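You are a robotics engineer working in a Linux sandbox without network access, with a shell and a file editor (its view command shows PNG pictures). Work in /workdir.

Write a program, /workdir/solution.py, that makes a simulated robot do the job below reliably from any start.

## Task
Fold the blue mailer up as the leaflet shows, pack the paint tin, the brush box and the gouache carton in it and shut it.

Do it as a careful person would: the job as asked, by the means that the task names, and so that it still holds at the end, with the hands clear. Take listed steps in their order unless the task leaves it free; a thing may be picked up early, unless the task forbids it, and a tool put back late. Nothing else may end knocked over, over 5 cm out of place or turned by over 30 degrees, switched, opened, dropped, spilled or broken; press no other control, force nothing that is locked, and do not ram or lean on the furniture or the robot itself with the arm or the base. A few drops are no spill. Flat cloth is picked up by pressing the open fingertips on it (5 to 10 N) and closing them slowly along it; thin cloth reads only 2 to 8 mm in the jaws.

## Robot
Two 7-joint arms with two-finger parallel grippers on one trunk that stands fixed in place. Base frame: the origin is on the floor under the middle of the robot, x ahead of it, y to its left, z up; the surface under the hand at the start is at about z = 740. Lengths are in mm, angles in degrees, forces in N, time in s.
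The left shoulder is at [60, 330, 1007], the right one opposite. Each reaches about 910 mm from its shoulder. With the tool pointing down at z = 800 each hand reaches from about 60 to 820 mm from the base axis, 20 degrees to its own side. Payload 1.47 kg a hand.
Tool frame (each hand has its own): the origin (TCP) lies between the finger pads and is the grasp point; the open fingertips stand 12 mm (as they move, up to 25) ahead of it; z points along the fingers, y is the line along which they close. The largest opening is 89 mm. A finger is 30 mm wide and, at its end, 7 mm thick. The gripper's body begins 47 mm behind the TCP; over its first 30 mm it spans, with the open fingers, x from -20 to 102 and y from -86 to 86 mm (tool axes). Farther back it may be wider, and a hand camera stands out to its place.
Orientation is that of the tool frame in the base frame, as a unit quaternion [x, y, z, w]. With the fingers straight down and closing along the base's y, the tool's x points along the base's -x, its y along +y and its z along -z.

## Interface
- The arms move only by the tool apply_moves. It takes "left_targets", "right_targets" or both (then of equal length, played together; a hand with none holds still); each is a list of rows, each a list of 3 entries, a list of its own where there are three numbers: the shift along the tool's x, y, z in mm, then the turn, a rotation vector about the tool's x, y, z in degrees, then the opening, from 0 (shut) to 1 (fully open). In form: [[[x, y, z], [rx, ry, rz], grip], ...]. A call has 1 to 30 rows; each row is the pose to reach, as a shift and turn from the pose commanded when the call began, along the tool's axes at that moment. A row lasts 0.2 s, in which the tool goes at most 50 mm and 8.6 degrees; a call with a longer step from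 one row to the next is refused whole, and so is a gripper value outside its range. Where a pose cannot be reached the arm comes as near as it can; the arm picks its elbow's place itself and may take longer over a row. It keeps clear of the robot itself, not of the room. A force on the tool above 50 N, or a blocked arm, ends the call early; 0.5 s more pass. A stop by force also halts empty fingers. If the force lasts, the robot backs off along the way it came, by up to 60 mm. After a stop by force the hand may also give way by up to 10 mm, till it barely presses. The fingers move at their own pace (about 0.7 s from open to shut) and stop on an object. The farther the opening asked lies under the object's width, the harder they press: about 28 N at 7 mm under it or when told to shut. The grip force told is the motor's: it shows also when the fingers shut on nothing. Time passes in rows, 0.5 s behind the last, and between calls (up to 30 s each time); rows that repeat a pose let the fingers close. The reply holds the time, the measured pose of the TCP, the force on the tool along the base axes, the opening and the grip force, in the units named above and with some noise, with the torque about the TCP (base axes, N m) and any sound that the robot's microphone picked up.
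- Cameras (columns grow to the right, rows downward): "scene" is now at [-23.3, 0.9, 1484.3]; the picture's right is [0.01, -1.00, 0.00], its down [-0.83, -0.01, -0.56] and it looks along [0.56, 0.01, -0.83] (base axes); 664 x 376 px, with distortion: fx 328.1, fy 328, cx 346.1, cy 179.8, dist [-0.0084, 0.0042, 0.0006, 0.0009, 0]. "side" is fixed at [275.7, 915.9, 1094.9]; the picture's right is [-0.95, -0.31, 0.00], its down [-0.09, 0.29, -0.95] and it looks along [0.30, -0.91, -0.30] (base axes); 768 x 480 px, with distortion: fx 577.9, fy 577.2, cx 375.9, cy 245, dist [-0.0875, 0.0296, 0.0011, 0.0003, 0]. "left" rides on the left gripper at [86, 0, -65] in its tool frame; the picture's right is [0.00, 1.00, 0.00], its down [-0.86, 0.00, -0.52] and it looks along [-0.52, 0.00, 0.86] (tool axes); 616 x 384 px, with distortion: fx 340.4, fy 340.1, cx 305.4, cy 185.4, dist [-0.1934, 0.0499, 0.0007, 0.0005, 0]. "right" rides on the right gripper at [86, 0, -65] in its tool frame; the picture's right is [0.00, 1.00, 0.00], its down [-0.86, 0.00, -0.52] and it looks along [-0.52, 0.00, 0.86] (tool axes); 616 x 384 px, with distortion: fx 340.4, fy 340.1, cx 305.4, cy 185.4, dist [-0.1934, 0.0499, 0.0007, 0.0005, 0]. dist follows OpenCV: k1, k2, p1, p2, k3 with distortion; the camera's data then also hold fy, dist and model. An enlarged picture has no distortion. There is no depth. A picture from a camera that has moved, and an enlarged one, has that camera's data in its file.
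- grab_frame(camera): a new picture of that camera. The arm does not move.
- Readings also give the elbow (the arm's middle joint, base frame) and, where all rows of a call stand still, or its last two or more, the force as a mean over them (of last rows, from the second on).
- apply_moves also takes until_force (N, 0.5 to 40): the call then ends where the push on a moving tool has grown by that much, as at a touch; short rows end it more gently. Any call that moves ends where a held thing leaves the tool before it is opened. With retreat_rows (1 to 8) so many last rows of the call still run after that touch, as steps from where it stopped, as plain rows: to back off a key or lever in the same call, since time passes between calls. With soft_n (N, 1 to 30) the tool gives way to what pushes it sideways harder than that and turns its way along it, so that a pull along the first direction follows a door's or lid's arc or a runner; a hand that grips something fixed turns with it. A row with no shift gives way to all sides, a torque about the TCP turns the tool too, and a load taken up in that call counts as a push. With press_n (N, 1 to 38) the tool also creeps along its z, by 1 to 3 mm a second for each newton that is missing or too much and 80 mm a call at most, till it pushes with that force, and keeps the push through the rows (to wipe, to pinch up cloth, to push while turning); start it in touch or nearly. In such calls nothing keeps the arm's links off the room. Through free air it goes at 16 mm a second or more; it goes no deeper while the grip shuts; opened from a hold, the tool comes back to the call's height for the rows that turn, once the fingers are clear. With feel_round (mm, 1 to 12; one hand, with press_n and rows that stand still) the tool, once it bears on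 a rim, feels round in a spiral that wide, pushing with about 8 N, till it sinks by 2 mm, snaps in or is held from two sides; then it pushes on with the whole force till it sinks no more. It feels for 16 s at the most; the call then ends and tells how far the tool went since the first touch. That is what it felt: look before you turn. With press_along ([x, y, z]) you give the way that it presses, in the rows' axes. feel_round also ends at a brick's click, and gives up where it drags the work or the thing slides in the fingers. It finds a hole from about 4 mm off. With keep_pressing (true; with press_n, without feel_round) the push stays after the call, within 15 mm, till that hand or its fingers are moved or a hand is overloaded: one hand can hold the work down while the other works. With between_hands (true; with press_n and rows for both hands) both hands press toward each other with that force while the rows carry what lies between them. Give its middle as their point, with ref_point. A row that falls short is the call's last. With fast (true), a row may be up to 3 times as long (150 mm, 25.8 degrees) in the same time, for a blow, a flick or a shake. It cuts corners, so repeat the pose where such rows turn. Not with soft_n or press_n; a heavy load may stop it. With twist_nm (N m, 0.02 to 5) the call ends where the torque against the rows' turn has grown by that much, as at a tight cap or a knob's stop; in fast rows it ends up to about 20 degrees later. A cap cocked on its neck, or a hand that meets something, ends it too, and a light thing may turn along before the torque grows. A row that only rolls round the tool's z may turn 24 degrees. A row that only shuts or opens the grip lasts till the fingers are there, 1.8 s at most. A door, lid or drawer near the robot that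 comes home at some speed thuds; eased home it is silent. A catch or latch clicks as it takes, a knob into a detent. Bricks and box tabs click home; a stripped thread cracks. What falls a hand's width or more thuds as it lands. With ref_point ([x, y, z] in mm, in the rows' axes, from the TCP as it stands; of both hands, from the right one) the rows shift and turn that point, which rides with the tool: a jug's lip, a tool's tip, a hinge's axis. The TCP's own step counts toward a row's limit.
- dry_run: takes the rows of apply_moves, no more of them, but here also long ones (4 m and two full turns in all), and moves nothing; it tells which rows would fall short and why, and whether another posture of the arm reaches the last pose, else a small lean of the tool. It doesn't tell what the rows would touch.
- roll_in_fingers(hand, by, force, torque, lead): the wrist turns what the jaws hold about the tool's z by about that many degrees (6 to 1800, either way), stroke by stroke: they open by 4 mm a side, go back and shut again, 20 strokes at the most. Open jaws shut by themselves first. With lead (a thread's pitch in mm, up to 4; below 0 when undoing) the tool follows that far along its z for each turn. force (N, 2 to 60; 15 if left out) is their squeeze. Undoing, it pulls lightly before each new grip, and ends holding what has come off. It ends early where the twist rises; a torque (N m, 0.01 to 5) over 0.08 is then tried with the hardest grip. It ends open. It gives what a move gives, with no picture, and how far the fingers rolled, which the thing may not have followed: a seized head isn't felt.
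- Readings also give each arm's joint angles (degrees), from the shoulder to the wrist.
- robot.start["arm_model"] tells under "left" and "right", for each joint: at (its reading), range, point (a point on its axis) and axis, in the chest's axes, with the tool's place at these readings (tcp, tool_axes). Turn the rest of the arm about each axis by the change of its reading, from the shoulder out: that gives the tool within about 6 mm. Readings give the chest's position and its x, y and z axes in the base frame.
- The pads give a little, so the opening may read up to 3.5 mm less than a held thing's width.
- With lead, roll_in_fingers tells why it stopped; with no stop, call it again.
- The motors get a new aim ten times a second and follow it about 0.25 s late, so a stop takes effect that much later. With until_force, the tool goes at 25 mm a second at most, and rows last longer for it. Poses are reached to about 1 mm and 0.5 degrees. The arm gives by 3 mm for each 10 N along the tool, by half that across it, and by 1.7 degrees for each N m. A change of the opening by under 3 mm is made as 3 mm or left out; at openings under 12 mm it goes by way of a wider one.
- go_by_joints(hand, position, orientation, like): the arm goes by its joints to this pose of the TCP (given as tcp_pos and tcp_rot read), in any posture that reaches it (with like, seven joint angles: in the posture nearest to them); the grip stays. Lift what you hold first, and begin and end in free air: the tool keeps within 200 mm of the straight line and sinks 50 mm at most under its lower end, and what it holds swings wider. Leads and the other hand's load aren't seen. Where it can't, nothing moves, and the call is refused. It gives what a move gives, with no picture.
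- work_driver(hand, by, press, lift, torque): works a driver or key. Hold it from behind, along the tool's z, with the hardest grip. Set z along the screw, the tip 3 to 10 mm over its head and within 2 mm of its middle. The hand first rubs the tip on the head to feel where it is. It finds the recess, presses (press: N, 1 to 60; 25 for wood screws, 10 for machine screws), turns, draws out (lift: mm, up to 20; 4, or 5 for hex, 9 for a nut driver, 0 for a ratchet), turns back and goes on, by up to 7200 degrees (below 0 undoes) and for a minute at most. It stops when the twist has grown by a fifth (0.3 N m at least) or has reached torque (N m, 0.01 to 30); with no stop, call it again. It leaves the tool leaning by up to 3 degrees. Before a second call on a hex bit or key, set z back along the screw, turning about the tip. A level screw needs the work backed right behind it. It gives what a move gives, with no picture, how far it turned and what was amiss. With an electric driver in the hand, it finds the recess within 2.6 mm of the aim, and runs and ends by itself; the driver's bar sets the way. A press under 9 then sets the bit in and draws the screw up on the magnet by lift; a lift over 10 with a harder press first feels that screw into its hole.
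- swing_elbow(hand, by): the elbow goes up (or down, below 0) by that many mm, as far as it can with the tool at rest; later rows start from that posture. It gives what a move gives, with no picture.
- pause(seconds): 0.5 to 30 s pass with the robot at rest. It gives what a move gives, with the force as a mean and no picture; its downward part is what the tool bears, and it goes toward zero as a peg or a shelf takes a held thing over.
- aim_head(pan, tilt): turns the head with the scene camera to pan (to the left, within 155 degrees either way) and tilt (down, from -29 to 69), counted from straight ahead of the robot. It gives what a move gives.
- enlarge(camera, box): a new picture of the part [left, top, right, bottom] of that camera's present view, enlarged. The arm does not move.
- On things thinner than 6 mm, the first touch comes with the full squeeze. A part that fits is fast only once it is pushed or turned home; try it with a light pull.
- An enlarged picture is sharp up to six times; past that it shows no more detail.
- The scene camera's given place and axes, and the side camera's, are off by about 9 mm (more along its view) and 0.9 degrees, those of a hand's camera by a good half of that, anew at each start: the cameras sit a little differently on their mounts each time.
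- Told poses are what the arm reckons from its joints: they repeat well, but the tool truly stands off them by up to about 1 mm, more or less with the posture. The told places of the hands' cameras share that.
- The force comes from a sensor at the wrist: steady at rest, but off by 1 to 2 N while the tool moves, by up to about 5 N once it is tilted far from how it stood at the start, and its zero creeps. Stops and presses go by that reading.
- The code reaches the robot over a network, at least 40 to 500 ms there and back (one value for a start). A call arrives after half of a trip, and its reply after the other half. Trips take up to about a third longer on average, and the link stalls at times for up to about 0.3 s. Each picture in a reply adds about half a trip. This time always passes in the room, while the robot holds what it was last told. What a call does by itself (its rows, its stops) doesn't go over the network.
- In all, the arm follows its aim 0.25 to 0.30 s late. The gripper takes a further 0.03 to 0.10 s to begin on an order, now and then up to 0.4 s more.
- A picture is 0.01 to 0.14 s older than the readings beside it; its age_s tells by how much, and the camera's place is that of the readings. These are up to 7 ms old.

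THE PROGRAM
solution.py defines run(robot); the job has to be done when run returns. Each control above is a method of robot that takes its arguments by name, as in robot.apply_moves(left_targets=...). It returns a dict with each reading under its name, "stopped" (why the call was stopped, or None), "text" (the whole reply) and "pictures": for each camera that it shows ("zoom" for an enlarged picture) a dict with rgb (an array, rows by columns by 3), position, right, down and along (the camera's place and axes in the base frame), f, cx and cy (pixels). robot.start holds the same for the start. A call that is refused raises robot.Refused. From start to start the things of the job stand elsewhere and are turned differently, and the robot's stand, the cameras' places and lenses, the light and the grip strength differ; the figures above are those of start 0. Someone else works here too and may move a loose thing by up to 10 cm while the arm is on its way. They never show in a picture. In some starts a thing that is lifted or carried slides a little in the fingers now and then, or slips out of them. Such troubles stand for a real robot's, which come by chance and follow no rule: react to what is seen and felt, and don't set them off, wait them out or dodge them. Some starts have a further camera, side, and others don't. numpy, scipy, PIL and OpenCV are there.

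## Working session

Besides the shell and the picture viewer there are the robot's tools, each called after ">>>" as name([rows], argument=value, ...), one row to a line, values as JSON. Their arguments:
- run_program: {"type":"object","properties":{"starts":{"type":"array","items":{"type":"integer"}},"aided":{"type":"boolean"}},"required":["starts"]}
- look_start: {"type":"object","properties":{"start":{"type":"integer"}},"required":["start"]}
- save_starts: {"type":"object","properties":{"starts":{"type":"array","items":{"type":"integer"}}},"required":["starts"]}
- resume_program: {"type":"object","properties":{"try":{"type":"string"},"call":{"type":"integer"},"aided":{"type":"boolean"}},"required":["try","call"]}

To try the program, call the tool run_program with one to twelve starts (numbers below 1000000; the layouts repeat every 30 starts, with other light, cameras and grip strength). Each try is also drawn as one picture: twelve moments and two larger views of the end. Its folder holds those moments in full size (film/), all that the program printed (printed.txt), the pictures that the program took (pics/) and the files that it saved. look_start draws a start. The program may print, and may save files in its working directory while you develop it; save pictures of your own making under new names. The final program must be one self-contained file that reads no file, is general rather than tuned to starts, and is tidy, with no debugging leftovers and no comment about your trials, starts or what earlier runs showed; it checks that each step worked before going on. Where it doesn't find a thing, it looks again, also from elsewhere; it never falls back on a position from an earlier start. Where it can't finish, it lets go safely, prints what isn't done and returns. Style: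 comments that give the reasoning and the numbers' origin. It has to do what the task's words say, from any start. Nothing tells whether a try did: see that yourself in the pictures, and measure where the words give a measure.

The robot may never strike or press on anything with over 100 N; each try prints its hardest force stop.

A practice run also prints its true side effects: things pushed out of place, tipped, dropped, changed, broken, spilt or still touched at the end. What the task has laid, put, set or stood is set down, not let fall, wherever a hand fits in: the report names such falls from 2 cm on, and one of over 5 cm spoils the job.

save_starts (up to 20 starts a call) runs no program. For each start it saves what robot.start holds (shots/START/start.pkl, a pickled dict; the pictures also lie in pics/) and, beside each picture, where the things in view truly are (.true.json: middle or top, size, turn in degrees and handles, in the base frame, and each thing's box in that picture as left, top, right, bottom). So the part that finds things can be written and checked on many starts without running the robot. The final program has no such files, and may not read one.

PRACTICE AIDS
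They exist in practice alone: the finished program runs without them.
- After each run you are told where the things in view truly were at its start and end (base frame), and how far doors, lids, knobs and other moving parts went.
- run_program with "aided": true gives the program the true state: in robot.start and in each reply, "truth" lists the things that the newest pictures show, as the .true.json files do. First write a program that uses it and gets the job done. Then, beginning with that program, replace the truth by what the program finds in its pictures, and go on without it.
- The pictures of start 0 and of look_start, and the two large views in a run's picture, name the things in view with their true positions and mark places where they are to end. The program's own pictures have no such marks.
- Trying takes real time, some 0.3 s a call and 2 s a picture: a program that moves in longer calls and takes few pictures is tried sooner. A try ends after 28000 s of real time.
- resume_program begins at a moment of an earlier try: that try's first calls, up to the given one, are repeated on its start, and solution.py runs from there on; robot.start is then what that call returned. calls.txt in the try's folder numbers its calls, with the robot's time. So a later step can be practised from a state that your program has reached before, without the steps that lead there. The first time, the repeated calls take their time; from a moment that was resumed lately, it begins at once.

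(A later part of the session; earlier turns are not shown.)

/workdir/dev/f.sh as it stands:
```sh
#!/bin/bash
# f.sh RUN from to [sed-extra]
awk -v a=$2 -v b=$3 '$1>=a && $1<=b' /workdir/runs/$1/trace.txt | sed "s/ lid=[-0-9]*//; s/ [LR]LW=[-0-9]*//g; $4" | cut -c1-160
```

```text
truly, at the start (base frame, mm): blue mailer middle [532.0, 274.0, 741.0], turned -62.0 degrees; paint tin middle [623.0, -217.0, 757.0], turned -132.0 degrees; blue mailer inside top [536.0, 276.0, 743.0], turned -62.0 degrees; brush box middle [565.0, -165.0, 757.0], turned -132.0 degrees; gouache carton middle [515.0, -120.0, 757.0], turned -132.0 degrees; blue mailer left outer wall middle [467.0, 396.0, 741.0], turned to 0.0 degrees (shut 90.0, open 0.0); blue mailer left front ear middle [388.0, 342.0, 741.0], turned to -0.0 degrees (shut 90.0, open 0.0); blue mailer left wall top middle [449.0, 429.0, 741.0], turned to 0.0 degrees (shut 90.0, open 0.0); blue mailer front wall middle [448.0, 229.0, 741.0], turned to 0.0 degrees (shut 90.0, open 0.0); blue mailer left back ear middle [555.0, 432.0, 741.0], turned to 0.0 degrees (shut 90.0, open 0.0); blue mailer back wall middle [617.0, 320.0, 741.0], turned to -0.0 degrees (shut 90.0, open 0.0); blue mailer left inner wall middle [431.0, 462.0, 741.0], turned to 0.0 degrees (shut 90.0, open 0.0); goods board middle [571.0, -170.0, 744.0], turned -132.0 degrees; blue mailer left lid wing middle [644.0, 469.0, 741.0], turned to 0.0 degrees (shut 90.0, open 0.0); blue mailer right outer wall middle [598.0, 153.0, 741.0], turned to 0.0 degrees (shut 90.0, open 0.0); blue mailer lid middle [700.0, 365.0, 741.0], turned to -0.0 degrees (shut 90.0, open 0.0)
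truly, at the end (base frame, mm): blue mailer middle [453.0, 139.0, 741.0], turned -94.0 degrees; paint tin middle [452.0, 139.0, 751.0], turned -94.0 degrees; blue mailer inside top [457.0, 139.0, 743.0], turned -94.0 degrees; brush box middle [454.0, 140.0, 767.0], turned -94.0 degrees; gouache carton middle [454.0, 141.0, 783.0], turned -93.0 degrees; blue mailer left wall top middle [459.0, 239.0, 810.0], turned to 92.0 degrees (shut 90.0, open 0.0); blue mailer left front ear middle [425.0, 241.0, 775.0], turned to 89.5 degrees (shut 90.0, open 0.0); blue mailer left outer wall middle [459.0, 242.0, 776.0], turned to 89.6 degrees (shut 90.0, open 0.0); blue mailer left lid wing middle [459.0, 231.0, 782.0], turned to 89.2 degrees (shut 90.0, open 0.0); blue mailer left inner wall middle [459.0, 235.0, 776.0], turned to 87.4 degrees (shut 90.0, open 0.0); goods board middle [571.0, -170.0, 744.0], turned -132.0 degrees; blue mailer left back ear middle [492.0, 237.0, 774.0], turned to 89.6 degrees (shut 90.0, open 0.0); blue mailer lid middle [453.0, 139.0, 808.0], turned to 91.1 degrees (shut 90.0, open 0.0); blue mailer right wall top middle [446.0, 39.0, 811.0], turned to 89.2 degrees (shut 90.0, open 0.0); blue mailer front wall middle [391.0, 143.0, 776.0], turned to 89.3 degrees (shut 90.0, open 0.0); blue mailer tuck flap middle [394.0, 143.0, 775.0], turned to 88.5 degrees (shut 90.0, open 0.0)
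truly, parts that move: blue mailer left outer wall turns from 90 (shut) to 0 (open) degrees: 0 at the start, 0 to 89.9 on the way, 89.6 at the end; blue mailer left front ear turns from 90 (shut) to 0 (open) degrees: -0 at the start, -0.1 to 135.2 on the way, 89.5 at the end; blue mailer left wall top turns from 90 (shut) to 0 (open) degrees: 0 at the start, 0 to 98.1 on the way, 92 at the end; blue mailer front wall turns from 90 (shut) to 0 (open) degrees: 0 at the start, 0 to 104.3 on the way, 89.3 at the end; blue mailer left back ear turns from 90 (shut) to 0 (open) degrees: 0 at the start, -65.5 to 137.4 on the way, 89.6 at the end; blue mailer back wall turns from 90 (shut) to 0 (open) degrees: -0 at the start, -0.1 to 94.4 on the way, 91.1 at the end; blue mailer left inner wall turns from 90 (shut) to 0 (open) degrees: 0 at the start, 0 to 108 on the way, 87.4 at the end; blue mailer left lid wing turns from 90 (shut) to 0 (open) degrees: 0 at the start, -2.4 to 172 on the way, 89.2 at the end
The mailer is folded, packed and shut.
BW=91 FW=89 LBE=90 LFE=90 LIW=87 LLW=89 LOW=90 LWT=92 RBE=90 RFE=90 RIW=90 RLW=89 ROW=90 RWT=89 TF=88 lid=91

start 101: the program ran to its end; ended at 976 s after 454 calls; force stops 0; side effects: none; picture: runs/106_start101/film.png
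truly, at the start (base frame, mm): blue mailer middle [474.0, 235.0, 741.0], turned -126.0 degrees; paint tin middle [574.0, -245.0, 757.0], turned -123.0 degrees; blue mailer inside top [477.0, 232.0, 743.0], turned -126.0 degrees; brush box middle [509.0, -203.0, 757.0], turned -123.0 degrees; gouache carton middle [453.0, -166.0, 757.0], turned -123.0 degrees; blue mailer left back ear middle [625.0, 283.0, 741.0], turned to 0.0 degrees (shut 90.0, open 0.0); blue mailer back wall middle [552.0, 179.0, 741.0], turned to -0.0 degrees (shut 90.0, open 0.0); blue mailer left lid wing middle [698.0, 219.0, 741.0], turned to 0.0 degrees (shut 90.0, open 0.0); blue mailer lid middle [629.0, 124.0, 741.0], turned to 0.0 degrees (shut 90.0, open 0.0); blue mailer left outer wall middle [554.0, 347.0, 741.0], turned to 0.0 degrees (shut 90.0, open 0.0); blue mailer left wall top middle [577.0, 378.0, 741.0], turned to 0.0 degrees (shut 90.0, open 0.0); blue mailer left inner wall middle [598.0, 408.0, 741.0], turned to 0.0 degrees (shut 90.0, open 0.0); goods board middle [516.0, -207.0, 744.0], turned -123.0 degrees; blue mailer tuck flap middle [703.0, 71.0, 741.0], turned to -0.0 degrees (shut 90.0, open 0.0); blue mailer right back ear middle [477.0, 76.0, 741.0], turned to 0.0 degrees (shut 90.0, open 0.0); blue mailer left front ear middle [471.0, 393.0, 741.0], turned to -0.0 degrees (shut 90.0, open 0.0)
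truly, at the end (base frame, mm): blue mailer middle [450.0, 140.0, 741.0], turned -95.0 degrees; paint tin middle [450.0, 141.0, 751.0], turned -96.0 degrees; blue mailer inside top [454.0, 140.0, 743.0], turned -95.0 degrees; brush box middle [451.0, 140.0, 767.0], turned -95.0 degrees; gouache carton middle [451.0, 142.0, 783.0], turned -95.0 degrees; goods board middle [516.0, -207.0, 744.0], turned -123.0 degrees; blue mailer left wall top middle [460.0, 240.0, 810.0], turned to 91.1 degrees (shut 90.0, open 0.0); blue mailer left front ear middle [425.0, 243.0, 775.0], turned to 89.5 degrees (shut 90.0, open 0.0); blue mailer left outer wall middle [460.0, 243.0, 776.0], turned to 89.6 degrees (shut 90.0, open 0.0); blue mailer left lid wing middle [460.0, 232.0, 782.0], turned to 89.2 degrees (shut 90.0, open 0.0); blue mailer left inner wall middle [459.0, 236.0, 776.0], turned to 88.3 degrees (shut 90.0, open 0.0); blue mailer left back ear middle [493.0, 237.0, 774.0], turned to 89.6 degrees (shut 90.0, open 0.0); blue mailer lid middle [451.0, 140.0, 808.0], turned to 91.1 degrees (shut 90.0, open 0.0); blue mailer right wall top middle [441.0, 41.0, 811.0], turned to 86.8 degrees (shut 90.0, open 0.0); blue mailer front wall middle [389.0, 146.0, 776.0], turned to 89.3 degrees (shut 90.0, open 0.0); blue mailer tuck flap middle [392.0, 146.0, 775.0], turned to 88.5 degrees (shut 90.0, open 0.0)
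truly, parts that move: blue mailer left back ear turns from 90 (shut) to 0 (open) degrees: 0 at the start, -66.5 to 138.2 on the way, 89.6 at the end; blue mailer back wall turns from 90 (shut) to 0 (open) degrees: -0 at the start, -0 to 91.1 on the way, 91.1 at the end; blue mailer left lid wing turns from 90 (shut) to 0 (open) degrees: 0 at the start, -2.9 to 172 on the way, 89.2 at the end; blue mailer lid turns from 90 (shut) to 0 (open) degrees: 0 at the start, -93.6 to 91.1 on the way, 91.1 at the end; blue mailer left outer wall turns from 90 (shut) to 0 (open) degrees: 0 at the start, 0 to 90 on the way, 89.6 at the end; blue mailer left wall top turns from 90 (shut) to 0 (open) degrees: 0 at the start, 0 to 98.1 on the way, 91.1 at the end; blue mailer left inner wall turns from 90 (shut) to 0 (open) degrees: 0 at the start, -0.1 to 109.6 on the way, 88.3 at the end; blue mailer tuck flap turns from 90 (shut) to 0 (open) degrees: -0 at the start, -1.4 to 121.2 on the way, 88.5 at the end
   WALL 2 -16
   at call 56 FW=6
Trouble in folding up the front wall: the front wall's edge does not come up.
   at call 104 FW=6
Trouble in folding up the front wall: the front wall's edge does not come up.
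The mailer is folded, packed and shut.
BW=91 FW=89 LBE=90 LFE=90 LIW=88 LLW=89 LOW=90 LWT=91 RBE=90 RFE=90 RIW=93 RLW=89 ROW=90 RWT=87 TF=88 lid=91

start 102: the program ran to its end; ended at 769 s after 370 calls; force stops 0; side effects: none; picture: runs/106_start102/film.png
truly, at the start (base frame, mm): blue mailer middle [450.0, 284.0, 741.0], turned -117.0 degrees; paint tin middle [357.0, -205.0, 757.0], turned 102.0 degrees; blue mailer inside top [453.0, 282.0, 743.0], turned -117.0 degrees; brush box middle [433.0, -189.0, 757.0], turned 102.0 degrees; gouache carton middle [499.0, -175.0, 757.0], turned 102.0 degrees; goods board middle [425.0, -191.0, 744.0], turned 102.0 degrees; blue mailer left outer wall middle [511.0, 408.0, 741.0], turned to 0.0 degrees (shut 90.0, open 0.0); blue mailer left back ear middle [592.0, 356.0, 741.0], turned to 0.0 degrees (shut 90.0, open 0.0); blue mailer back wall middle [536.0, 241.0, 741.0], turned to -0.0 degrees (shut 90.0, open 0.0); blue mailer left wall top middle [528.0, 441.0, 741.0], turned to 0.0 degrees (shut 90.0, open 0.0); blue mailer left front ear middle [422.0, 441.0, 741.0], turned to -0.0 degrees (shut 90.0, open 0.0); blue mailer front wall middle [364.0, 327.0, 741.0], turned to 0.0 degrees (shut 90.0, open 0.0); blue mailer left inner wall middle [545.0, 475.0, 741.0], turned to 0.0 degrees (shut 90.0, open 0.0); blue mailer left lid wing middle [673.0, 304.0, 741.0], turned to 0.0 degrees (shut 90.0, open 0.0); blue mailer lid middle [620.0, 199.0, 741.0], turned to -0.0 degrees (shut 90.0, open 0.0); blue mailer right outer wall middle [388.0, 161.0, 741.0], turned to 0.0 degrees (shut 90.0, open 0.0)
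truly, at the end (base frame, mm): blue mailer middle [451.0, 137.0, 741.0], turned -95.0 degrees; paint tin middle [449.0, 137.0, 751.0], turned 86.0 degrees; blue mailer inside top [455.0, 136.0, 743.0], turned -95.0 degrees; brush box middle [451.0, 138.0, 767.0], turned 85.0 degrees; gouache carton middle [450.0, 138.0, 783.0], turned 86.0 degrees; goods board middle [425.0, -191.0, 744.0], turned 102.0 degrees; blue mailer left wall top middle [459.0, 237.0, 810.0], turned to 92.6 degrees (shut 90.0, open 0.0); blue mailer left front ear middle [425.0, 239.0, 775.0], turned to 89.5 degrees (shut 90.0, open 0.0); blue mailer left outer wall middle [460.0, 240.0, 776.0], turned to 89.6 degrees (shut 90.0, open 0.0); blue mailer left lid wing middle [460.0, 229.0, 782.0], turned to 89.2 degrees (shut 90.0, open 0.0); blue mailer left inner wall middle [459.0, 233.0, 776.0], turned to 86.8 degrees (shut 90.0, open 0.0); blue mailer left back ear middle [492.0, 234.0, 774.0], turned to 89.6 degrees (shut 90.0, open 0.0); blue mailer lid middle [452.0, 137.0, 808.0], turned to 91.1 degrees (shut 90.0, open 0.0); blue mailer right wall top middle [443.0, 37.0, 811.0], turned to 89.4 degrees (shut 90.0, open 0.0); blue mailer front wall middle [390.0, 142.0, 776.0], turned to 89.3 degrees (shut 90.0, open 0.0); blue mailer tuck flap middle [393.0, 141.0, 775.0], turned to 88.5 degrees (shut 90.0, open 0.0)
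truly, parts that move: blue mailer left outer wall turns from 90 (shut) to 0 (open) degrees: 0 at the start, 0 to 90 on the way, 89.6 at the end; blue mailer left back ear turns from 90 (shut) to 0 (open) degrees: 0 at the start, -64.7 to 138.6 on the way, 89.6 at the end; blue mailer back wall turns from 90 (shut) to 0 (open) degrees: -0 at the start, -0.1 to 93 on the way, 91.1 at the end; blue mailer left wall top turns from 90 (shut) to 0 (open) degrees: 0 at the start, 0 to 98.1 on the way, 92.6 at the end; blue mailer left front ear turns from 90 (shut) to 0 (open) degrees: -0 at the start, -0.1 to 137.6 on the way, 89.5 at the end; blue mailer front wall turns from 90 (shut) to 0 (open) degrees: 0 at the start, 0 to 103.9 on the way, 89.3 at the end; blue mailer left inner wall turns from 90 (shut) to 0 (open) degrees: 0 at the start, 0 to 108.9 on the way, 86.8 at the end; blue mailer left lid wing turns from 90 (shut) to 0 (open) degrees: 0 at the start, -2.8 to 172 on the way, 89.2 at the end
The mailer is folded, packed and shut.
BW=91 FW=89 LBE=90 LFE=90 LIW=87 LLW=89 LOW=90 LWT=93 RBE=90 RFE=90 RIW=90 RLW=89 ROW=90 RWT=89 TF=88 lid=91

start 104: the program ran to its end; ended at 898 s after 406 calls; force stops 1, the hardest at 50 N; side effects: none; picture: runs/106_start104/film.png
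truly, at the start (base frame, mm): blue mailer middle [429.0, 302.0, 741.0], turned -121.0 degrees; paint tin middle [449.0, -116.0, 757.0], turned -79.0 degrees; blue mailer inside top [433.0, 300.0, 743.0], turned -121.0 degrees; brush box middle [373.0, -131.0, 757.0], turned -79.0 degrees; gouache carton middle [307.0, -144.0, 757.0], turned -79.0 degrees; blue mailer back wall middle [512.0, 252.0, 741.0], turned to -0.0 degrees (shut 90.0, open 0.0); blue mailer front wall middle [347.0, 352.0, 741.0], turned to 0.0 degrees (shut 90.0, open 0.0); blue mailer left outer wall middle [501.0, 420.0, 741.0], turned to 0.0 degrees (shut 90.0, open 0.0); blue mailer left back ear middle [576.0, 362.0, 741.0], turned to 0.0 degrees (shut 90.0, open 0.0); blue mailer right outer wall middle [358.0, 184.0, 741.0], turned to 0.0 degrees (shut 90.0, open 0.0); blue mailer right back ear middle [444.0, 144.0, 741.0], turned to 0.0 degrees (shut 90.0, open 0.0); blue mailer lid middle [592.0, 203.0, 741.0], turned to 0.0 degrees (shut 90.0, open 0.0); blue mailer left wall top middle [520.0, 452.0, 741.0], turned to 0.0 degrees (shut 90.0, open 0.0); blue mailer left front ear middle [414.0, 460.0, 741.0], turned to -0.0 degrees (shut 90.0, open 0.0); blue mailer right front ear middle [282.0, 242.0, 741.0], turned to -0.0 degrees (shut 90.0, open 0.0); blue mailer right wall top middle [338.0, 151.0, 741.0], turned to 0.0 degrees (shut 90.0, open 0.0)
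truly, at the end (base frame, mm): blue mailer middle [457.0, 142.0, 741.0], turned -95.0 degrees; paint tin middle [458.0, 144.0, 751.0], turned -95.0 degrees; blue mailer inside top [461.0, 142.0, 743.0], turned -95.0 degrees; brush box middle [458.0, 144.0, 767.0], turned -95.0 degrees; gouache carton middle [457.0, 144.0, 783.0], turned -95.0 degrees; blue mailer left wall top middle [466.0, 242.0, 810.0], turned to 91.2 degrees (shut 90.0, open 0.0); goods board middle [381.0, -130.0, 744.0], turned -79.0 degrees; blue mailer left front ear middle [432.0, 245.0, 775.0], turned to 89.5 degrees (shut 90.0, open 0.0); blue mailer left outer wall middle [466.0, 246.0, 776.0], turned to 89.6 degrees (shut 90.0, open 0.0); blue mailer left lid wing middle [466.0, 233.0, 782.0], turned to 92.1 degrees (shut 90.0, open 0.0); blue mailer left inner wall middle [465.0, 238.0, 776.0], turned to 88.2 degrees (shut 90.0, open 0.0); blue mailer left back ear middle [499.0, 239.0, 774.0], turned to 89.6 degrees (shut 90.0, open 0.0); blue mailer lid middle [457.0, 142.0, 808.0], turned to 91.1 degrees (shut 90.0, open 0.0); blue mailer front wall middle [395.0, 148.0, 776.0], turned to 89.3 degrees (shut 90.0, open 0.0); blue mailer tuck flap middle [398.0, 148.0, 775.0], turned to 88.5 degrees (shut 90.0, open 0.0); blue mailer right wall top middle [448.0, 43.0, 811.0], turned to 89.5 degrees (shut 90.0, open 0.0)
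truly, parts that move: blue mailer back wall turns from 90 (shut) to 0 (open) degrees: -0 at the start, -0 to 92.5 on the way, 91.1 at the end; blue mailer front wall turns from 90 (shut) to 0 (open) degrees: 0 at the start, 0 to 107.1 on the way, 89.3 at the end; blue mailer left outer wall turns from 90 (shut) to 0 (open) degrees: 0 at the start, 0 to 90 on the way, 89.6 at the end; blue mailer left back ear turns from 90 (shut) to 0 (open) degrees: 0 at the start, -64 to 136.1 on the way, 89.6 at the end; blue mailer right outer wall turns from 90 (shut) to 0 (open) degrees: 0 at the start, 0 to 90.4 on the way, 89.6 at the end; blue mailer right back ear turns from 90 (shut) to 0 (open) degrees: 0 at the start, -34.7 to 143.1 on the way, 89.5 at the end; blue mailer lid turns from 90 (shut) to 0 (open) degrees: 0 at the start, -93.6 to 91.1 on the way, 91.1 at the end; blue mailer left wall top turns from 90 (shut) to 0 (open) degrees: 0 at the start, 0 to 98.1 on the way, 91.2 at the end
   STOP 42 stopped in row 2 (left hand): the force on the tool passed its limit at 50 N (the readings are from after the stop); the commanded
   at call 42 FW=7
Trouble in folding up the front wall: stopped in row 2 (left hand): the force on the tool passed its limit at 50 N (the readings are from after the stop); the commanded pose is now the measured one.
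While letting go: a pose was out of reach
While letting go: a pose was out of reach
The mailer is folded, packed and shut.
BW=91 FW=89 LBE=90 LFE=90 LIW=88 LLW=92 LOW=90 LWT=91 RBE=90 RFE=90 RIW=90 RLW=89 ROW=90 RWT=90 TF=88 lid=91
```

```bash
cd /workdir; dev/f.sh 106_start101 18 160 | cut -c1-150
```

```text
19 apply 28s |  @0,-1,1 -1
20 go_by 34s |l -45,-148,85 F-0,0,0 g0 |  @0,-1,1 -1
21 apply 35s |l -45,-149,25 F0,0,0 g0 |  @0,-1,1 -1
22 go_by 39s |l -45,-149,25 F0,0,0 g0 |r -51,35,72 F1,-0,1 g0 |  @0,-1,1 -1
23 apply 40s |l -45,-149,25 F0,0,0 g0 |r -51,35,28 F1,-1,0 g0 |  @0,-1,1 -1
25 apply 42s |l -45,-144,8 F0,1,0 g0 |r -51,35,13 F1,-0,1 g0 |  @1,-1,1 -1
26 apply 44s |l -45,-144,8 F0,0,0 g0 |r -51,35,5 F1,-1,1 g0 |  @1,-1,1 -1
27 apply 46s |l -45,-144,0 F0,0,0 g0 |r -51,35,6 F1,-1,1 g0 |  @1,-1,1 -1
28 apply 48s |l -45,-144,0 F0,0,0 g0 |r -52,35,5 F2,-1,6 g0 |  @-1,-0,1 -1
29 apply 50s |l -45,-144,0 F0,0,0 g0 |r -53,35,4 F5,-0,13 g0 |  @-1,-0,1 -1
30 apply 51s |l -45,-144,0 F0,0,0 g0 |r -53,35,4 F5,-1,17 g0 |  @-1,-0,1 -1
31 apply 53s |l -45,-144,0 F0,0,0 g0 |r -53,35,4 F1,-0,18 g0 |  @-1,-0,1 -1
32 apply 54s |l -45,-144,1 F0,0,0 g0 |r -53,35,4 F5,-1,23 g0 |  @-1,-0,1 -1
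33 apply 56s |l -45,-144,0 F-0,0,0 g0 |r -52,35,4 F-1,-0,22 g0 |  @-1,-0,1 -1
34 apply 58s |l -45,-144,1 F0,0,0 g0 |r -52,35,4 F5,4,25 g0 |  @-1,-0,1 -1
35 apply 59s |l -45,-144,0 F0,0,0 g0 |r -52,35,4 F0,6,22 g0 |  @-1,-0,1 -1
36 apply 60s |l -45,-144,0 F-0,0,0 g0 |r -52,35,4 F0,7,22 g0 |  @-1,-0,1 -1
37 apply 62s |l -45,-144,0 F0,0,0 g0 |r -52,35,4 F2,7,23 g0 |  @-1,-0,1 -1
38 apply 64s |l -44,-136,0 F-1,-8,6 g0 |r -52,35,4 F2,7,23 g0 |  @-1,-0,1 -1
39 apply 65s |l -44,-136,0 F1,-14,7 g0 |r -52,35,4 F2,7,23 g0 |  @-1,-0,1 -1
40 apply 66s |l -44,-136,0 F-2,-13,4 g0 |r -52,35,4 F2,8,23 g0 |  @-1,-0,1 -1
41 apply 68s |l -44,-136,0 F2,-15,6 g0 |r -52,35,4 F2,7,23 g0 |  @-1,-0,1 -1
42 apply 74s |l -46,-112,46 F0,0,0 g0 |r -52,35,4 F2,7,23 g0 | FW=5 @-1,-0,1 -1
43 apply 77s |l -45,-148,6 F0,1,0 g0 |r -53,35,4 F2,7,23 g0 | FW=5 @-1,-0,1 -1
44 apply 80s |l -45,-143,0 F-2,-21,12 g0 |r -53,35,4 F2,7,23 g0 | FW=4 @-1,-0,1 -1
45 apply 81s |l -45,-144,1 F-1,-15,5 g0 |r -53,35,4 F2,7,23 g0 | FW=4 @-1,-0,1 -1
46 apply 88s |l -45,-121,46 F-0,0,-1 g0 |r -53,34,4 F2,7,23 g0 | FW=5 @-1,-0,1 -1
47 apply 90s |l -45,-148,6 F0,0,0 g0 |r -53,34,4 F2,7,23 g0 | FW=5 @-1,-0,1 -1
48 apply 93s |l -45,-143,0 F-2,-21,11 g0 |r -53,34,4 F1,7,23 g0 | FW=5 @-1,-0,1 -1
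49 apply 94s |l -45,-143,0 F2,-11,4 g0 |r -53,34,4 F2,7,23 g0 | FW=5 @-1,-0,1 -1
50 apply 96s |l -45,-143,0 F-1,-15,5 g0 |r -53,34,4 F2,7,23 g0 | FW=5 @-1,-0,1 -1
51 apply 102s |l -45,-120,46 F0,0,-0 g0 |r -53,34,4 F2,7,23 g0 | FW=5 @-1,-0,1 -1
52 apply 104s |l -45,-148,6 F0,1,0 g0 |r -53,34,4 F2,7,23 g0 | FW=5 @-1,-0,1 -1
53 apply 107s |l -45,-144,0 F-2,-21,12 g0 |r -53,34,4 F1,7,22 g0 | FW=5 @-1,-0,1 -1
54 apply 108s |l -45,-144,0 F-0,-15,5 g0 |r -53,34,4 F2,7,23 g0 | FW=5 @-1,-0,1 -1
55 apply 115s |l -46,-121,46 F0,1,-0 g0 |r -53,34,4 F2,6,23 g0 | FW=6 @-1,-0,1 -1
56 apply 117s |l -45,-149,6 F0,0,-0 g0 |r -53,34,4 F2,6,22 g0 | FW=6 @-1,-0,1 -1
57 apply 118s |l -45,-149,6 F0,0,0 g0 |r -53,34,4 F2,7,23 g0 | FW=6 @-1,-0,1 -1
58 apply 120s |l -45,-149,6 F0,0,0 g0 |r -14,25,43 F0,-1,0 g0 | FW=6 @9,-6,1 0
59 apply 121s |l -45,-149,6 F0,0,0 g0 |r -14,24,83 F1,-0,1 g0 | FW=6 @9,-6,1 0
60 apply 122s |l -45,-149,6 F0,0,-0 g0 |r -15,25,83 F1,-0,0 g0 | FW=6 @9,-6,1 0
61 apply 123s |l -45,-161,74 F0,-0,-0 g0 |r -15,25,83 F0,-1,1 g0 | FW=6 @9,-6,1 0
62 apply 124s |l -44,-161,115 F0,0,0 g0 |r -15,25,83 F1,-1,1 g0 | FW=6 @9,-6,1 0
63 go_by 128s |l -45,-161,114 F0,-0,-0 g0 | FW=6 @9,-6,1 0
64 go_by 132s | FW=6 @9,-6,1 0
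66 apply 133s | FW=6 @1,-0,1 -0
67 go_by 139s |l -45,-148,85 F1,0,0 g0 | FW=6 @1,-0,1 -0
68 apply 140s |l -45,-149,25 F-0,0,0 g0 | FW=6 @1,-0,1 -0
69 go_by 144s |l -45,-149,25 F0,-0,-0 g0 |r -51,35,73 F1,-1,0 g0 | FW=6 @1,-0,1 -0
70 apply 145s |l -45,-149,25 F0,0,0 g0 |r -51,35,28 F1,-1,1 g0 | FW=6 @1,-0,1 -0
72 apply 147s |l -45,-144,7 F-0,0,1 g0 |r -50,35,13 F1,-0,0 g0 | FW=6 @1,-0,1 -0
73 apply 149s |l -45,-144,7 F-0,0,0 g0 |r -50,35,6 F0,-0,1 g0 | FW=6 @1,-0,1 -0
74 apply 151s |l -45,-144,0 F0,0,0 g0 |r -50,35,6 F1,-1,1 g0 | FW=6 @1,-0,1 -0
75 apply 153s |l -45,-144,0 F0,0,0 g0 |r -51,35,5 F3,-1,7 g0 | FW=6 @0,-1,1 -0
76 apply 155s |l -45,-144,1 F0,0,0 g0 |r -52,35,4 F4,-1,12 g0 | FW=6 @0,-1,1 -0
77 apply 156s |l -45,-145,1 F0,-0,0 g0 |r -52,35,4 F6,-1,17 g0 | FW=6 @0,-1,1 -0
78 apply 158s |l -45,-144,1 F0,0,0 g0 |r -52,35,4 F2,-0,19 g0 | FW=6 @0,-1,1 -0
79 apply 159s |l -45,-145,1 F0,0,0 g0 |r -52,35,4 F2,-1,22 g0 | FW=6 @0,-1,1 -0
80 apply 160s |l -45,-145,1 F0,0,0 g0 |r -52,35,4 F2,-1,24 g0 | FW=6 @0,-1,1 -0
81 apply 162s |l -45,-144,1 F0,0,-0 g0 |r -52,35,4 F2,5,24 g0 | FW=6 @0,-1,1 -0
82 apply 164s |l -45,-144,1 F0,0,0 g0 |r -52,35,4 F-0,7,22 g0 | FW=6 @0,-1,1 -0
83 apply 165s |l -45,-144,1 F0,0,0 g0 |r -52,35,4 F1,7,23 g0 | FW=6 @0,-1,1 -0
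84 apply 167s |l -44,-144,0 F-4,-21,11 g0 |r -52,35,4 F1,7,23 g0 | FW=5 @0,-1,1 -0
85 apply 168s |l -44,-144,0 F1,-11,4 g0 |r -52,35,4 F1,7,23 g0 | FW=5 @0,-1,1 -0
86 apply 170s |l -45,-144,0 F-1,-17,6 g0 |r -52,35,4 F1,7,23 g0 | FW=5 @0,-1,1 -0
87 apply 171s |l -44,-144,0 F-1,-13,2 g0 |r -52,35,4 F1,7,23 g0 | FW=5 @0,-1,1 -0
88 apply 178s |l -46,-120,46 F0,0,-0 g0 |r -52,35,4 F1,7,23 g0 | FW=5 @0,-1,1 -0
89 apply 180s |l -44,-149,5 F0,0,-0 g0 |r -52,35,4 F2,7,23 g0 | FW=5 @0,-1,1 -0
90 apply 183s |l -44,-143,0 F-3,-21,11 g0 |r -52,35,4 F1,7,22 g0 | FW=5 @0,-1,1 -0
91 apply 184s |l -44,-143,0 F0,-14,5 g0 |r -52,35,4 F1,7,23 g0 | FW=5 @0,-1,1 -0
92 apply 186s |l -44,-143,0 F-1,-16,3 g0 |r -52,35,4 F1,7,23 g0 | FW=5 @0,-1,1 -0
93 apply 192s |l -46,-120,46 F1,0,-1 g0 |r -52,35,4 F1,7,23 g0 | FW=5 @0,-1,1 -0
94 apply 194s |l -44,-149,5 F0,0,-0 g0 |r -52,35,4 F1,7,23 g0 | FW=5 @0,-1,1 -0
95 apply 197s |l -44,-143,0 F-3,-21,12 g0 |r -52,35,4 F1,7,23 g0 | FW=4 @0,-1,1 -0
96 apply 199s |l -44,-143,0 F2,-10,4 g0 |r -52,35,4 F1,7,23 g0 | FW=5 @0,-1,1 -0
97 apply 200s |l -44,-143,0 F-1,-15,5 g0 |r -52,35,4 F1,7,23 g0 | FW=5 @0,-1,1 -0
98 apply 206s |l -45,-120,46 F1,0,0 g0 |r -52,34,4 F1,6,23 g0 | FW=6 @0,-1,1 -0
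99 apply 208s |l -44,-148,6 F1,0,0 g0 |r -52,34,4 F1,6,23 g0 | FW=6 @0,-1,1 -0
100 apply 211s |l -44,-144,0 F-2,-21,12 g0 |r -52,34,4 F1,7,22 g0 | FW=5 @0,-1,1 -0
101 apply 213s |l -44,-143,0 F1,-13,5 g0 |r -52,35,4 F1,7,23 g0 | FW=5 @0,-1,1 -0
102 apply 214s |l -44,-143,0 F-2,-17,4 g0 |r -52,35,4 F1,7,23 g0 | FW=5 @0,-1,1 -0
103 apply 221s |l -45,-119,46 F1,0,-0 g0 |r -52,34,4 F1,6,23 g0 | FW=6 @0,-1,1 -0
104 apply 223s |l -45,-148,5 F1,0,0 g0 |r -52,34,4 F1,6,23 g0 | FW=6 @0,-1,1 -0
105 apply 224s |l -44,-148,6 F1,0,-0 g0 |r -52,34,4 F1,6,23 g0 | FW=6 @0,-1,1 -0
106 apply 225s |l -45,-148,5 F1,0,-0 g0 |r -13,25,41 F1,-1,0 g0 | FW=6 @10,-6,2 1
107 apply 226s |l -45,-148,5 F1,0,-0 g0 |r -13,25,82 F1,-1,0 g0 | FW=6 @10,-6,2 1
108 apply 227s |l -45,-148,5 F1,0,-0 g0 |r -13,25,82 F0,-1,0 g0 | FW=6 @10,-6,2 1
109 apply 229s |l -44,-161,75 F0,0,0 g0 |r -13,25,82 F0,-1,0 g0 | FW=6 @10,-6,2 1
110 apply 230s |l -44,-160,115 F1,0,0 g0 |r -13,25,83 F1,-1,0 g0 | FW=6 @10,-6,2 1
111 go_by 234s |l -44,-160,114 F0,1,-0 g0 | FW=6 @10,-6,2 1
112 go_by 237s | FW=6 @10,-6,2 1
114 apply 239s | FW=6 @1,-1,2 -0
115 go_by 244s |r 45,-147,85 F0,-0,-0 g0 | FW=6 @1,-1,2 -0
116 apply 246s |r 45,-148,25 F0,-0,0 g0 | FW=6 @1,-1,2 -0
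117 go_by 250s |l 49,30,73 F1,0,0 g0 |r 45,-148,25 F0,0,0 g0 | FW=6 @1,-1,2 -0
118 apply 252s |l 49,31,28 F1,0,0 g0 |r 45,-148,25 F0,0,0 g0 | FW=6 @1,-1,2 -0
120 apply 253s |l 49,31,13 F1,1,0 g0 |r 45,-144,7 F0,-0,-0 g0 | FW=6 @1,-1,2 -0
121 apply 255s |l 49,31,5 F1,0,1 g0 |r 45,-144,7 F0,0,-0 g0 | FW=6 @1,-1,1 -0
122 apply 258s |l 49,31,5 F1,1,1 g0 |r 45,-144,1 F0,-0,0 g0 | FW=4 @1,-1,1 -0
123 apply 259s |l 49,31,4 F1,-4,13 g0 |r 45,-144,1 F0,0,0 g0 | FW=4 @1,-1,1 -0
124 apply 261s |l 49,31,4 F1,-5,24 g0 |r 45,-145,1 F0,-0,0 g0 | FW=4 @1,-1,1 -0
125 apply 262s |l 49,31,3 F1,1,24 g0 |r 45,-145,1 F0,-0,0 g0 | FW=4 @1,-1,1 -0
126 apply 264s |l 49,31,3 F1,-0,27 g0 |r 45,-145,1 F0,-0,0 g0 | FW=4 @1,-1,1 -0
127 apply 265s |l 49,31,3 F0,0,29 g0 |r 45,-144,1 F0,-0,0 g0 | FW=4 @1,-1,1 -0
128 apply 267s |l 49,31,3 F1,11,26 g0 |r 45,-144,1 F0,-0,0 g0 | FW=4 @1,-1,1 -0
129 apply 268s |l 49,30,3 F1,10,29 g0 |r 45,-144,1 F0,-0,0 g0 | FW=4 @1,-1,1 -0
130 apply 270s |l 49,30,3 F0,10,28 g0 |r 45,-139,1 F-0,-6,1 g0 | FW=4 @1,-1,1 -0
131 apply 272s |l 49,30,3 F1,10,28 g0 |r 45,-139,2 F-0,-12,2 g0 | FW=5 @1,-1,1 -0
132 apply 273s |l 49,30,3 F1,10,28 g0 |r 45,-139,1 F-1,-16,2 g0 | FW=5 @1,-1,1 -0
133 apply 275s |l 49,30,3 F1,10,28 g0 |r 45,-139,1 F-0,-18,2 g0 | FW=4 @1,-1,1 -0
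134 apply 281s |l 49,30,3 F0,10,28 g0 |r 45,-112,48 F2,-7,2 g0 | FW=51 @1,-1,1 -0
135 apply 282s |l 49,30,3 F0,10,28 g0 |r 45,-112,48 F2,-7,2 g0 | FW=51 @1,-1,1 -0
136 apply 285s |l 49,30,3 F1,9,29 g0 |r 45,-148,6 F0,-0,0 g0 | FW=24 @1,-1,1 -0
137 apply 286s |l 49,30,3 F0,6,24 g0 |r 45,-148,6 F0,-0,-0 g0 | FW=24 @1,-1,1 -0
138 apply 288s |l 49,30,4 F1,7,20 g0 |r 45,-148,6 F0,-0,-0 g0 | FW=24 @1,-1,1 -0
139 apply 289s |l 49,30,4 F0,5,18 g0 |r 45,-148,6 F0,-0,-0 g0 | FW=24 @1,-1,1 -0
140 apply 296s |l 49,30,4 F0,4,18 g0 |r 45,-54,53 F0,-3,-1 g0 | FW=107 @1,-1,1 -0
141 apply 298s |l 49,30,4 F0,4,18 g0 |r 45,-54,53 F0,-3,-0 g0 | FW=107 @1,-1,1 -0
142 apply 299s |l 49,30,4 F-0,4,18 g0 |r 46,-136,55 F0,0,-0 g0 | FW=59 @1,-1,1 -0
143 apply 300s |l 49,30,73 F1,0,1 g0 |r 45,-136,55 F0,0,-0 g0 | FW=59 @2,-2,1 -0
144 go_by 303s |r 45,-136,55 F0,0,-0 g0 | FW=59 @2,-2,1 -0
145 apply 304s |r 46,-142,104 F0,0,-1 g0 | FW=59 @2,-2,1 -0
146 go_by 307s | FW=59 @2,-2,1 -0
149 go_by 312s |r 68,-93,132 F-0,-0,0 g0 | FW=59 @2,-0,1 -0
150 apply 314s |r 67,-92,91 F0,-0,-0 g60 | FW=59 @2,-0,1 -0
152 apply 316s |r 68,-76,43 F0,-0,0 g60 | FW=59 @1,-1,1 -0
153 apply 317s |r 67,-75,45 F-1,1,4 g3 | FW=70 @1,4,2 -0
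154 apply 321s |r 77,11,48 F1,-0,2 g3 | FW=90 @-11,-11,2 58
157 go_by 326s |l -184,172,108 F1,-1,-0 g0 |r 65,-65,48 F0,-1,1 g3 | FW=89 @0,-2,2 -0
158 apply 328s |l -184,172,26 F1,-0,-0 g40 |r 66,-87,102 F-1,-1,-0 g3 | FW=50 @1,-4,49 -0 t11
159 apply 329s |l -120,172,26 F-0,-0,-0 g40 |r 67,-87,102 F1,-1,-0 g3 | FW=51 @4,-3,50 -1 t10
160 apply 331s |l -94,171,28 F-1,-1,-1 g40 |r 65,-60,48 F3,0,2 g3 | BW=3 FW=99 @2,1,7 -2 t5
```

```bash
cd /workdir; dev/f.sh 106_start104 18 95 | cut -c1-150; grep -E "fit (1[6-9]|[2-9][0-9]) |NOTE" runs/106_start104/log.txt | head -20 | cut -c1-200
```

```text
19 apply 30s |l -148,-137,260 F0,-0,-0 g0 |  @1,-1,1 0
20 go_by 37s |l -148,-137,260 F0,0,0 g0 |r 45,-147,86 F-0,-0,0 g0 |  @1,-1,1 0
21 apply 39s |l -148,-137,260 F0,-0,0 g0 |r 45,-148,25 F0,0,0 g0 |  @1,-1,1 0
22 go_by 42s |l 49,31,72 F0,-0,0 g0 |r 45,-148,25 F0,0,0 g0 |  @1,-1,1 0
23 apply 44s |l 49,31,28 F0,-0,-0 g0 |r 45,-148,25 F0,0,0 g0 |  @1,-1,1 0
25 apply 46s |l 49,30,13 F1,-0,-0 g0 |r 45,-145,7 F-0,0,0 g0 |  @1,-1,1 0
26 apply 48s |l 49,31,5 F0,-0,1 g0 |r 45,-145,8 F0,0,0 g0 |  @1,-1,1 0
27 apply 50s |l 49,31,5 F1,-0,1 g0 |r 45,-145,-0 F-0,0,0 g0 |  @1,-1,1 0
28 apply 52s |l 49,31,4 F2,-4,12 g0 |r 45,-145,-0 F0,-0,-0 g0 |  @1,-1,1 0
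29 apply 54s |l 49,31,4 F2,-5,22 g0 |r 45,-145,0 F0,-0,0 g0 |  @1,-1,1 0
30 apply 55s |l 49,31,4 F1,-2,26 g0 |r 45,-145,0 F0,0,-0 g0 |  @1,-1,1 0
31 apply 57s |l 49,31,4 F2,0,27 g0 |r 45,-145,0 F0,-0,0 g0 |  @1,-1,1 0
32 apply 58s |l 49,31,4 F1,8,25 g0 |r 45,-145,0 F0,-0,-0 g0 |  @1,-1,1 0
33 apply 60s |l 49,31,4 F1,9,26 g0 |r 45,-145,0 F0,0,0 g0 |  @1,-1,1 0
34 apply 62s |l 49,30,4 F1,9,26 g0 |r 46,-137,0 F-1,-4,1 g0 |  @1,-1,1 0
35 apply 64s |l 49,30,4 F1,9,26 g0 |r 46,-137,0 F-2,-11,1 g0 |  @1,-1,1 0
36 apply 66s |l 49,30,4 F1,9,26 g0 |r 46,-136,0 F-2,-14,1 g0 |  @1,-1,1 0
37 apply 67s |l 49,30,4 F1,9,26 g0 |r 46,-136,0 F3,-16,4 g0 |  @1,-1,1 0
38 apply 68s |l 49,30,4 F1,9,26 g0 |r 46,-136,0 F-3,-17,1 g0 |  @1,-1,1 0
39 apply 70s |l 49,31,3 F1,9,26 g0 |r 46,-136,0 F2,-17,3 g0 |  @1,-1,1 0
40 apply 77s |l 49,30,4 F1,9,26 g0 |r 45,-112,50 F3,-10,6 g0 | FW=48 @1,-1,1 0
41 apply 78s |l 49,30,4 F1,9,26 g0 |r 45,-112,50 F3,-10,6 g0 | FW=48 @1,-1,1 0
42 apply 80s |l 48,30,5 F1,1,4 g0 |r 68,-127,12 F-1,-5,3 g0 | FW=7 @1,1,1 0
43 apply 81s |l 49,31,5 F0,0,3 g0 |r 67,-121,12 F0,-0,1 g0 | FW=6 @1,2,1 0
44 apply 82s |l 49,31,5 F0,0,3 g0 |r 66,-127,33 F0,-0,-0 g0 | FW=10 @1,2,1 0
45 apply 83s |l 49,31,5 F0,0,3 g0 |r 66,-126,33 F0,0,0 g0 | FW=10 @1,2,1 0
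46 apply 84s |l 49,31,5 F0,0,3 g0 |r 66,-126,33 F0,0,0 g0 | FW=10 @1,2,1 0
47 apply 86s |l 28,49,68 F0,0,-0 g0 |r 66,-126,33 F0,0,0 g0 | FW=10 @1,2,1 0
48 apply 87s |l 29,49,108 F1,-0,-0 g0 |r 66,-126,33 F0,0,0 g0 | FW=10 @1,2,1 0
49 go_by 91s |l 29,49,108 F0,-0,-0 g0 | FW=10 @1,2,1 0
50 go_by 93s |l -147,-136,259 F0,0,-0 g0 | FW=10 @1,2,1 0
52 apply 96s |l -149,-138,260 F0,0,0 g0 | FW=10 @1,-0,1 -0
53 go_by 102s |r 45,-149,84 F0,0,-0 g0 | FW=10 @1,-0,1 -0
54 apply 103s |l -149,-138,260 F0,0,-0 g0 |r 45,-148,25 F0,0,-0 g0 | FW=10 @1,-0,1 -0
55 go_by 105s |l 49,30,72 F0,-0,-0 g0 |r 45,-149,26 F-0,0,0 g0 | FW=10 @1,-0,1 -0
56 apply 106s |l 49,31,27 F0,-0,-0 g0 |r 45,-148,26 F0,0,0 g0 | FW=10 @1,-0,1 -0
58 apply 108s |l 49,30,13 F0,-0,-0 g0 |r 46,-145,8 F0,0,0 g0 | FW=10 @1,-1,1 -0
59 apply 110s |l 49,30,6 F1,-0,1 g0 |r 46,-145,8 F-0,1,0 g0 | FW=10 @1,-1,1 -0
60 apply 112s |l 49,30,6 F1,-0,0 g0 |r 46,-145,-0 F0,0,0 g0 | FW=10 @1,-1,1 -0
61 apply 114s |l 48,31,4 F1,-1,9 g1 |r 46,-145,0 F0,0,0 g0 | FW=10 @1,-1,1 -0
62 apply 116s |l 48,32,3 F1,-4,21 g2 |r 46,-145,0 F-0,0,-0 g0 | FW=10 @2,-0,1 -0
63 apply 119s |l 48,32,3 F1,-2,25 g1 |r 46,-145,0 F0,0,-0 g0 | FW=10 @2,-0,1 -0
64 apply 121s |l 48,32,3 F1,-0,26 g2 |r 46,-145,0 F0,0,0 g0 | FW=10 @2,-0,1 -0
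65 apply 123s |l 48,31,3 F1,9,24 g1 |r 46,-145,0 F0,0,-0 g0 | FW=10 @1,-1,1 -0
66 apply 126s |l 48,31,3 F2,7,31 g0 |r 46,-145,0 F-0,1,0 g0 | FW=10 @1,-1,1 -0
67 apply 128s |l 48,30,3 F0,11,24 g1 |r 46,-145,0 F-0,0,0 g0 | FW=10 @2,-2,1 -0
68 apply 129s |l 48,30,3 F1,8,31 g1 |r 46,-145,0 F-0,0,-0 g0 | FW=10 @2,-2,1 -0
69 apply 131s |l 49,29,3 F2,8,30 g0 |r 46,-145,0 F0,0,0 g0 | FW=10 @2,-2,1 -0
70 apply 134s |l 48,29,3 F1,10,28 g1 |r 46,-144,2 F0,-10,2 g0 | FW=11 @2,-2,1 -0
71 apply 135s |l 48,29,3 F1,10,26 g1 |r 46,-144,3 F-0,-14,3 g0 | FW=12 @2,-2,1 -0
72 apply 137s |l 48,29,3 F1,9,30 g1 |r 46,-143,3 F-1,-17,3 g0 | FW=13 @2,-2,1 -0
73 apply 144s |l 49,29,3 F2,8,30 g0 |r 47,-113,44 F-0,-2,-2 g0 | FW=56 @2,-2,1 -0
74 apply 146s |l 49,28,3 F1,9,27 g1 |r 47,-113,44 F-0,-2,-1 g0 | FW=56 @2,-2,1 -0
75 apply 150s |l 49,28,3 F2,4,31 g0 |r 46,-149,6 F-0,0,0 g0 | FW=29 @2,-2,1 -0
76 apply 151s |l 49,27,3 F-2,8,18 g2 |r 46,-148,6 F-0,0,-0 g0 | FW=29 @2,-3,1 -0
77 apply 153s |l 49,27,3 F0,5,19 g2 |r 46,-149,6 F0,0,0 g0 | FW=29 @2,-3,1 -0
78 apply 160s |l 49,26,3 F0,5,20 g2 |r 45,-55,53 F1,-2,0 g0 | FW=107 @2,-3,1 -0
79 apply 162s |l 49,26,3 F0,5,20 g2 |r 45,-55,53 F1,-2,0 g0 | FW=107 @2,-3,1 -0
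80 apply 164s |l 49,26,3 F0,5,20 g2 |r 45,-136,55 F-0,1,0 g0 | FW=60 @2,-3,1 -0
81 apply 165s |l 49,30,73 F1,-0,0 g0 |r 45,-136,55 F0,1,-0 g0 | FW=60 @2,-4,1 -0
82 go_by 168s |l -148,-138,260 F0,0,0 g0 |r 45,-136,55 F-0,0,0 g0 | FW=60 @2,-4,1 -0
83 apply 169s |l -148,-138,260 F0,0,0 g0 |r 46,-141,104 F-0,0,0 g0 | FW=60 @2,-4,1 -0
84 go_by 173s |l -148,-137,260 F0,0,0 g0 | FW=60 @2,-4,1 -0
87 go_by 179s |l -149,-133,260 F0,0,0 g0 |r 68,-91,132 F0,1,-0 g0 | FW=60 @1,-0,1 -0
88 apply 181s |l -149,-133,260 F0,0,0 g0 |r 67,-93,92 F-0,1,0 g60 | FW=60 @1,-0,1 -0
90 apply 184s |l -151,-133,260 F0,0,0 g0 |r 66,-75,42 F-0,1,0 g60 | FW=60 @-1,0,1 -0
91 apply 185s |l -151,-133,260 F0,0,0 g0 |r 65,-75,45 F-1,2,4 g3 | FW=70 @-0,3,2 -0
92 apply 189s |l -151,-133,260 F0,-0,0 g0 |r 142,41,48 F-0,0,1 g3 | FW=89 @54,24,2 55
95 go_by 195s |l -185,172,107 F-0,-1,-0 g0 |r 66,-65,48 F0,0,1 g3 | FW=89 @1,-3,2 -0
   fit 17 s1.00 c1105 (430,303,-121) e(1,1,-0)
   fit 18 s1.00 c1106 (430,303,-121) e(1,1,-0) front=1/0
   fit 18 s1.00 c1106 (430,303,-121) e(1,1,-0) front=1/0
   fit 24 s0.80 c177 (431,303,-121) e(2,1,-0)
   fit 24 s0.80 c177 (431,303,-121) e(2,1,-0)
   NOTE 44 right hand out of reach, approached as far as the arm can: row 2 (row 2: the arm would meet the other arm; short by 5.0 mm and 0.0 degrees)
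   NOTE 45 right hand out of reach, approached as far as the arm can: row 1 (row 1: the arm would meet the other arm; short by 20.0 mm and 0.0 degrees)
   fit 51 s1.00 c1094 (433,301,-121) e(1,0,0) front=11/10
   fit 51 s1.00 c1094 (433,301,-121) e(1,0,0) front=11/10
   fit 57 s0.78 c155 (433,301,-121) e(1,0,0)
   fit 57 s0.78 c155 (433,301,-121) e(1,0,0)
   fit 85 s1.00 c958 (429,302,-121) e(0,0,0) front=61/60
   fit 85 s1.00 c958 (429,302,-121) e(0,0,0) front=61/60
   fit 86 s1.00 c955 (430,303,-121) e(1,1,0) back=-1/0 lid=1/-0? LW=0/-0
   fit 86 s1.00 c955 (430,303,-121) e(1,1,0) back=-1/0 lid=1/-0? LW=0/-0
   fit 89 s0.83 c127 (429,301,-121) e(-0,-1,0)
   fit 89 s0.81 c127 (429,301,-121) e(-0,-1,0)
   fit 93 s0.99 c533 (424,245,-66) e(2,2,0)
   fit 93 s0.99 c533 (424,245,-66) e(2,2,0)
   fit 94 s0.98 c530 (424,245,-66) e(2,2,0) LW=0/-0? back=-1/-0 lid=2/-0?
```

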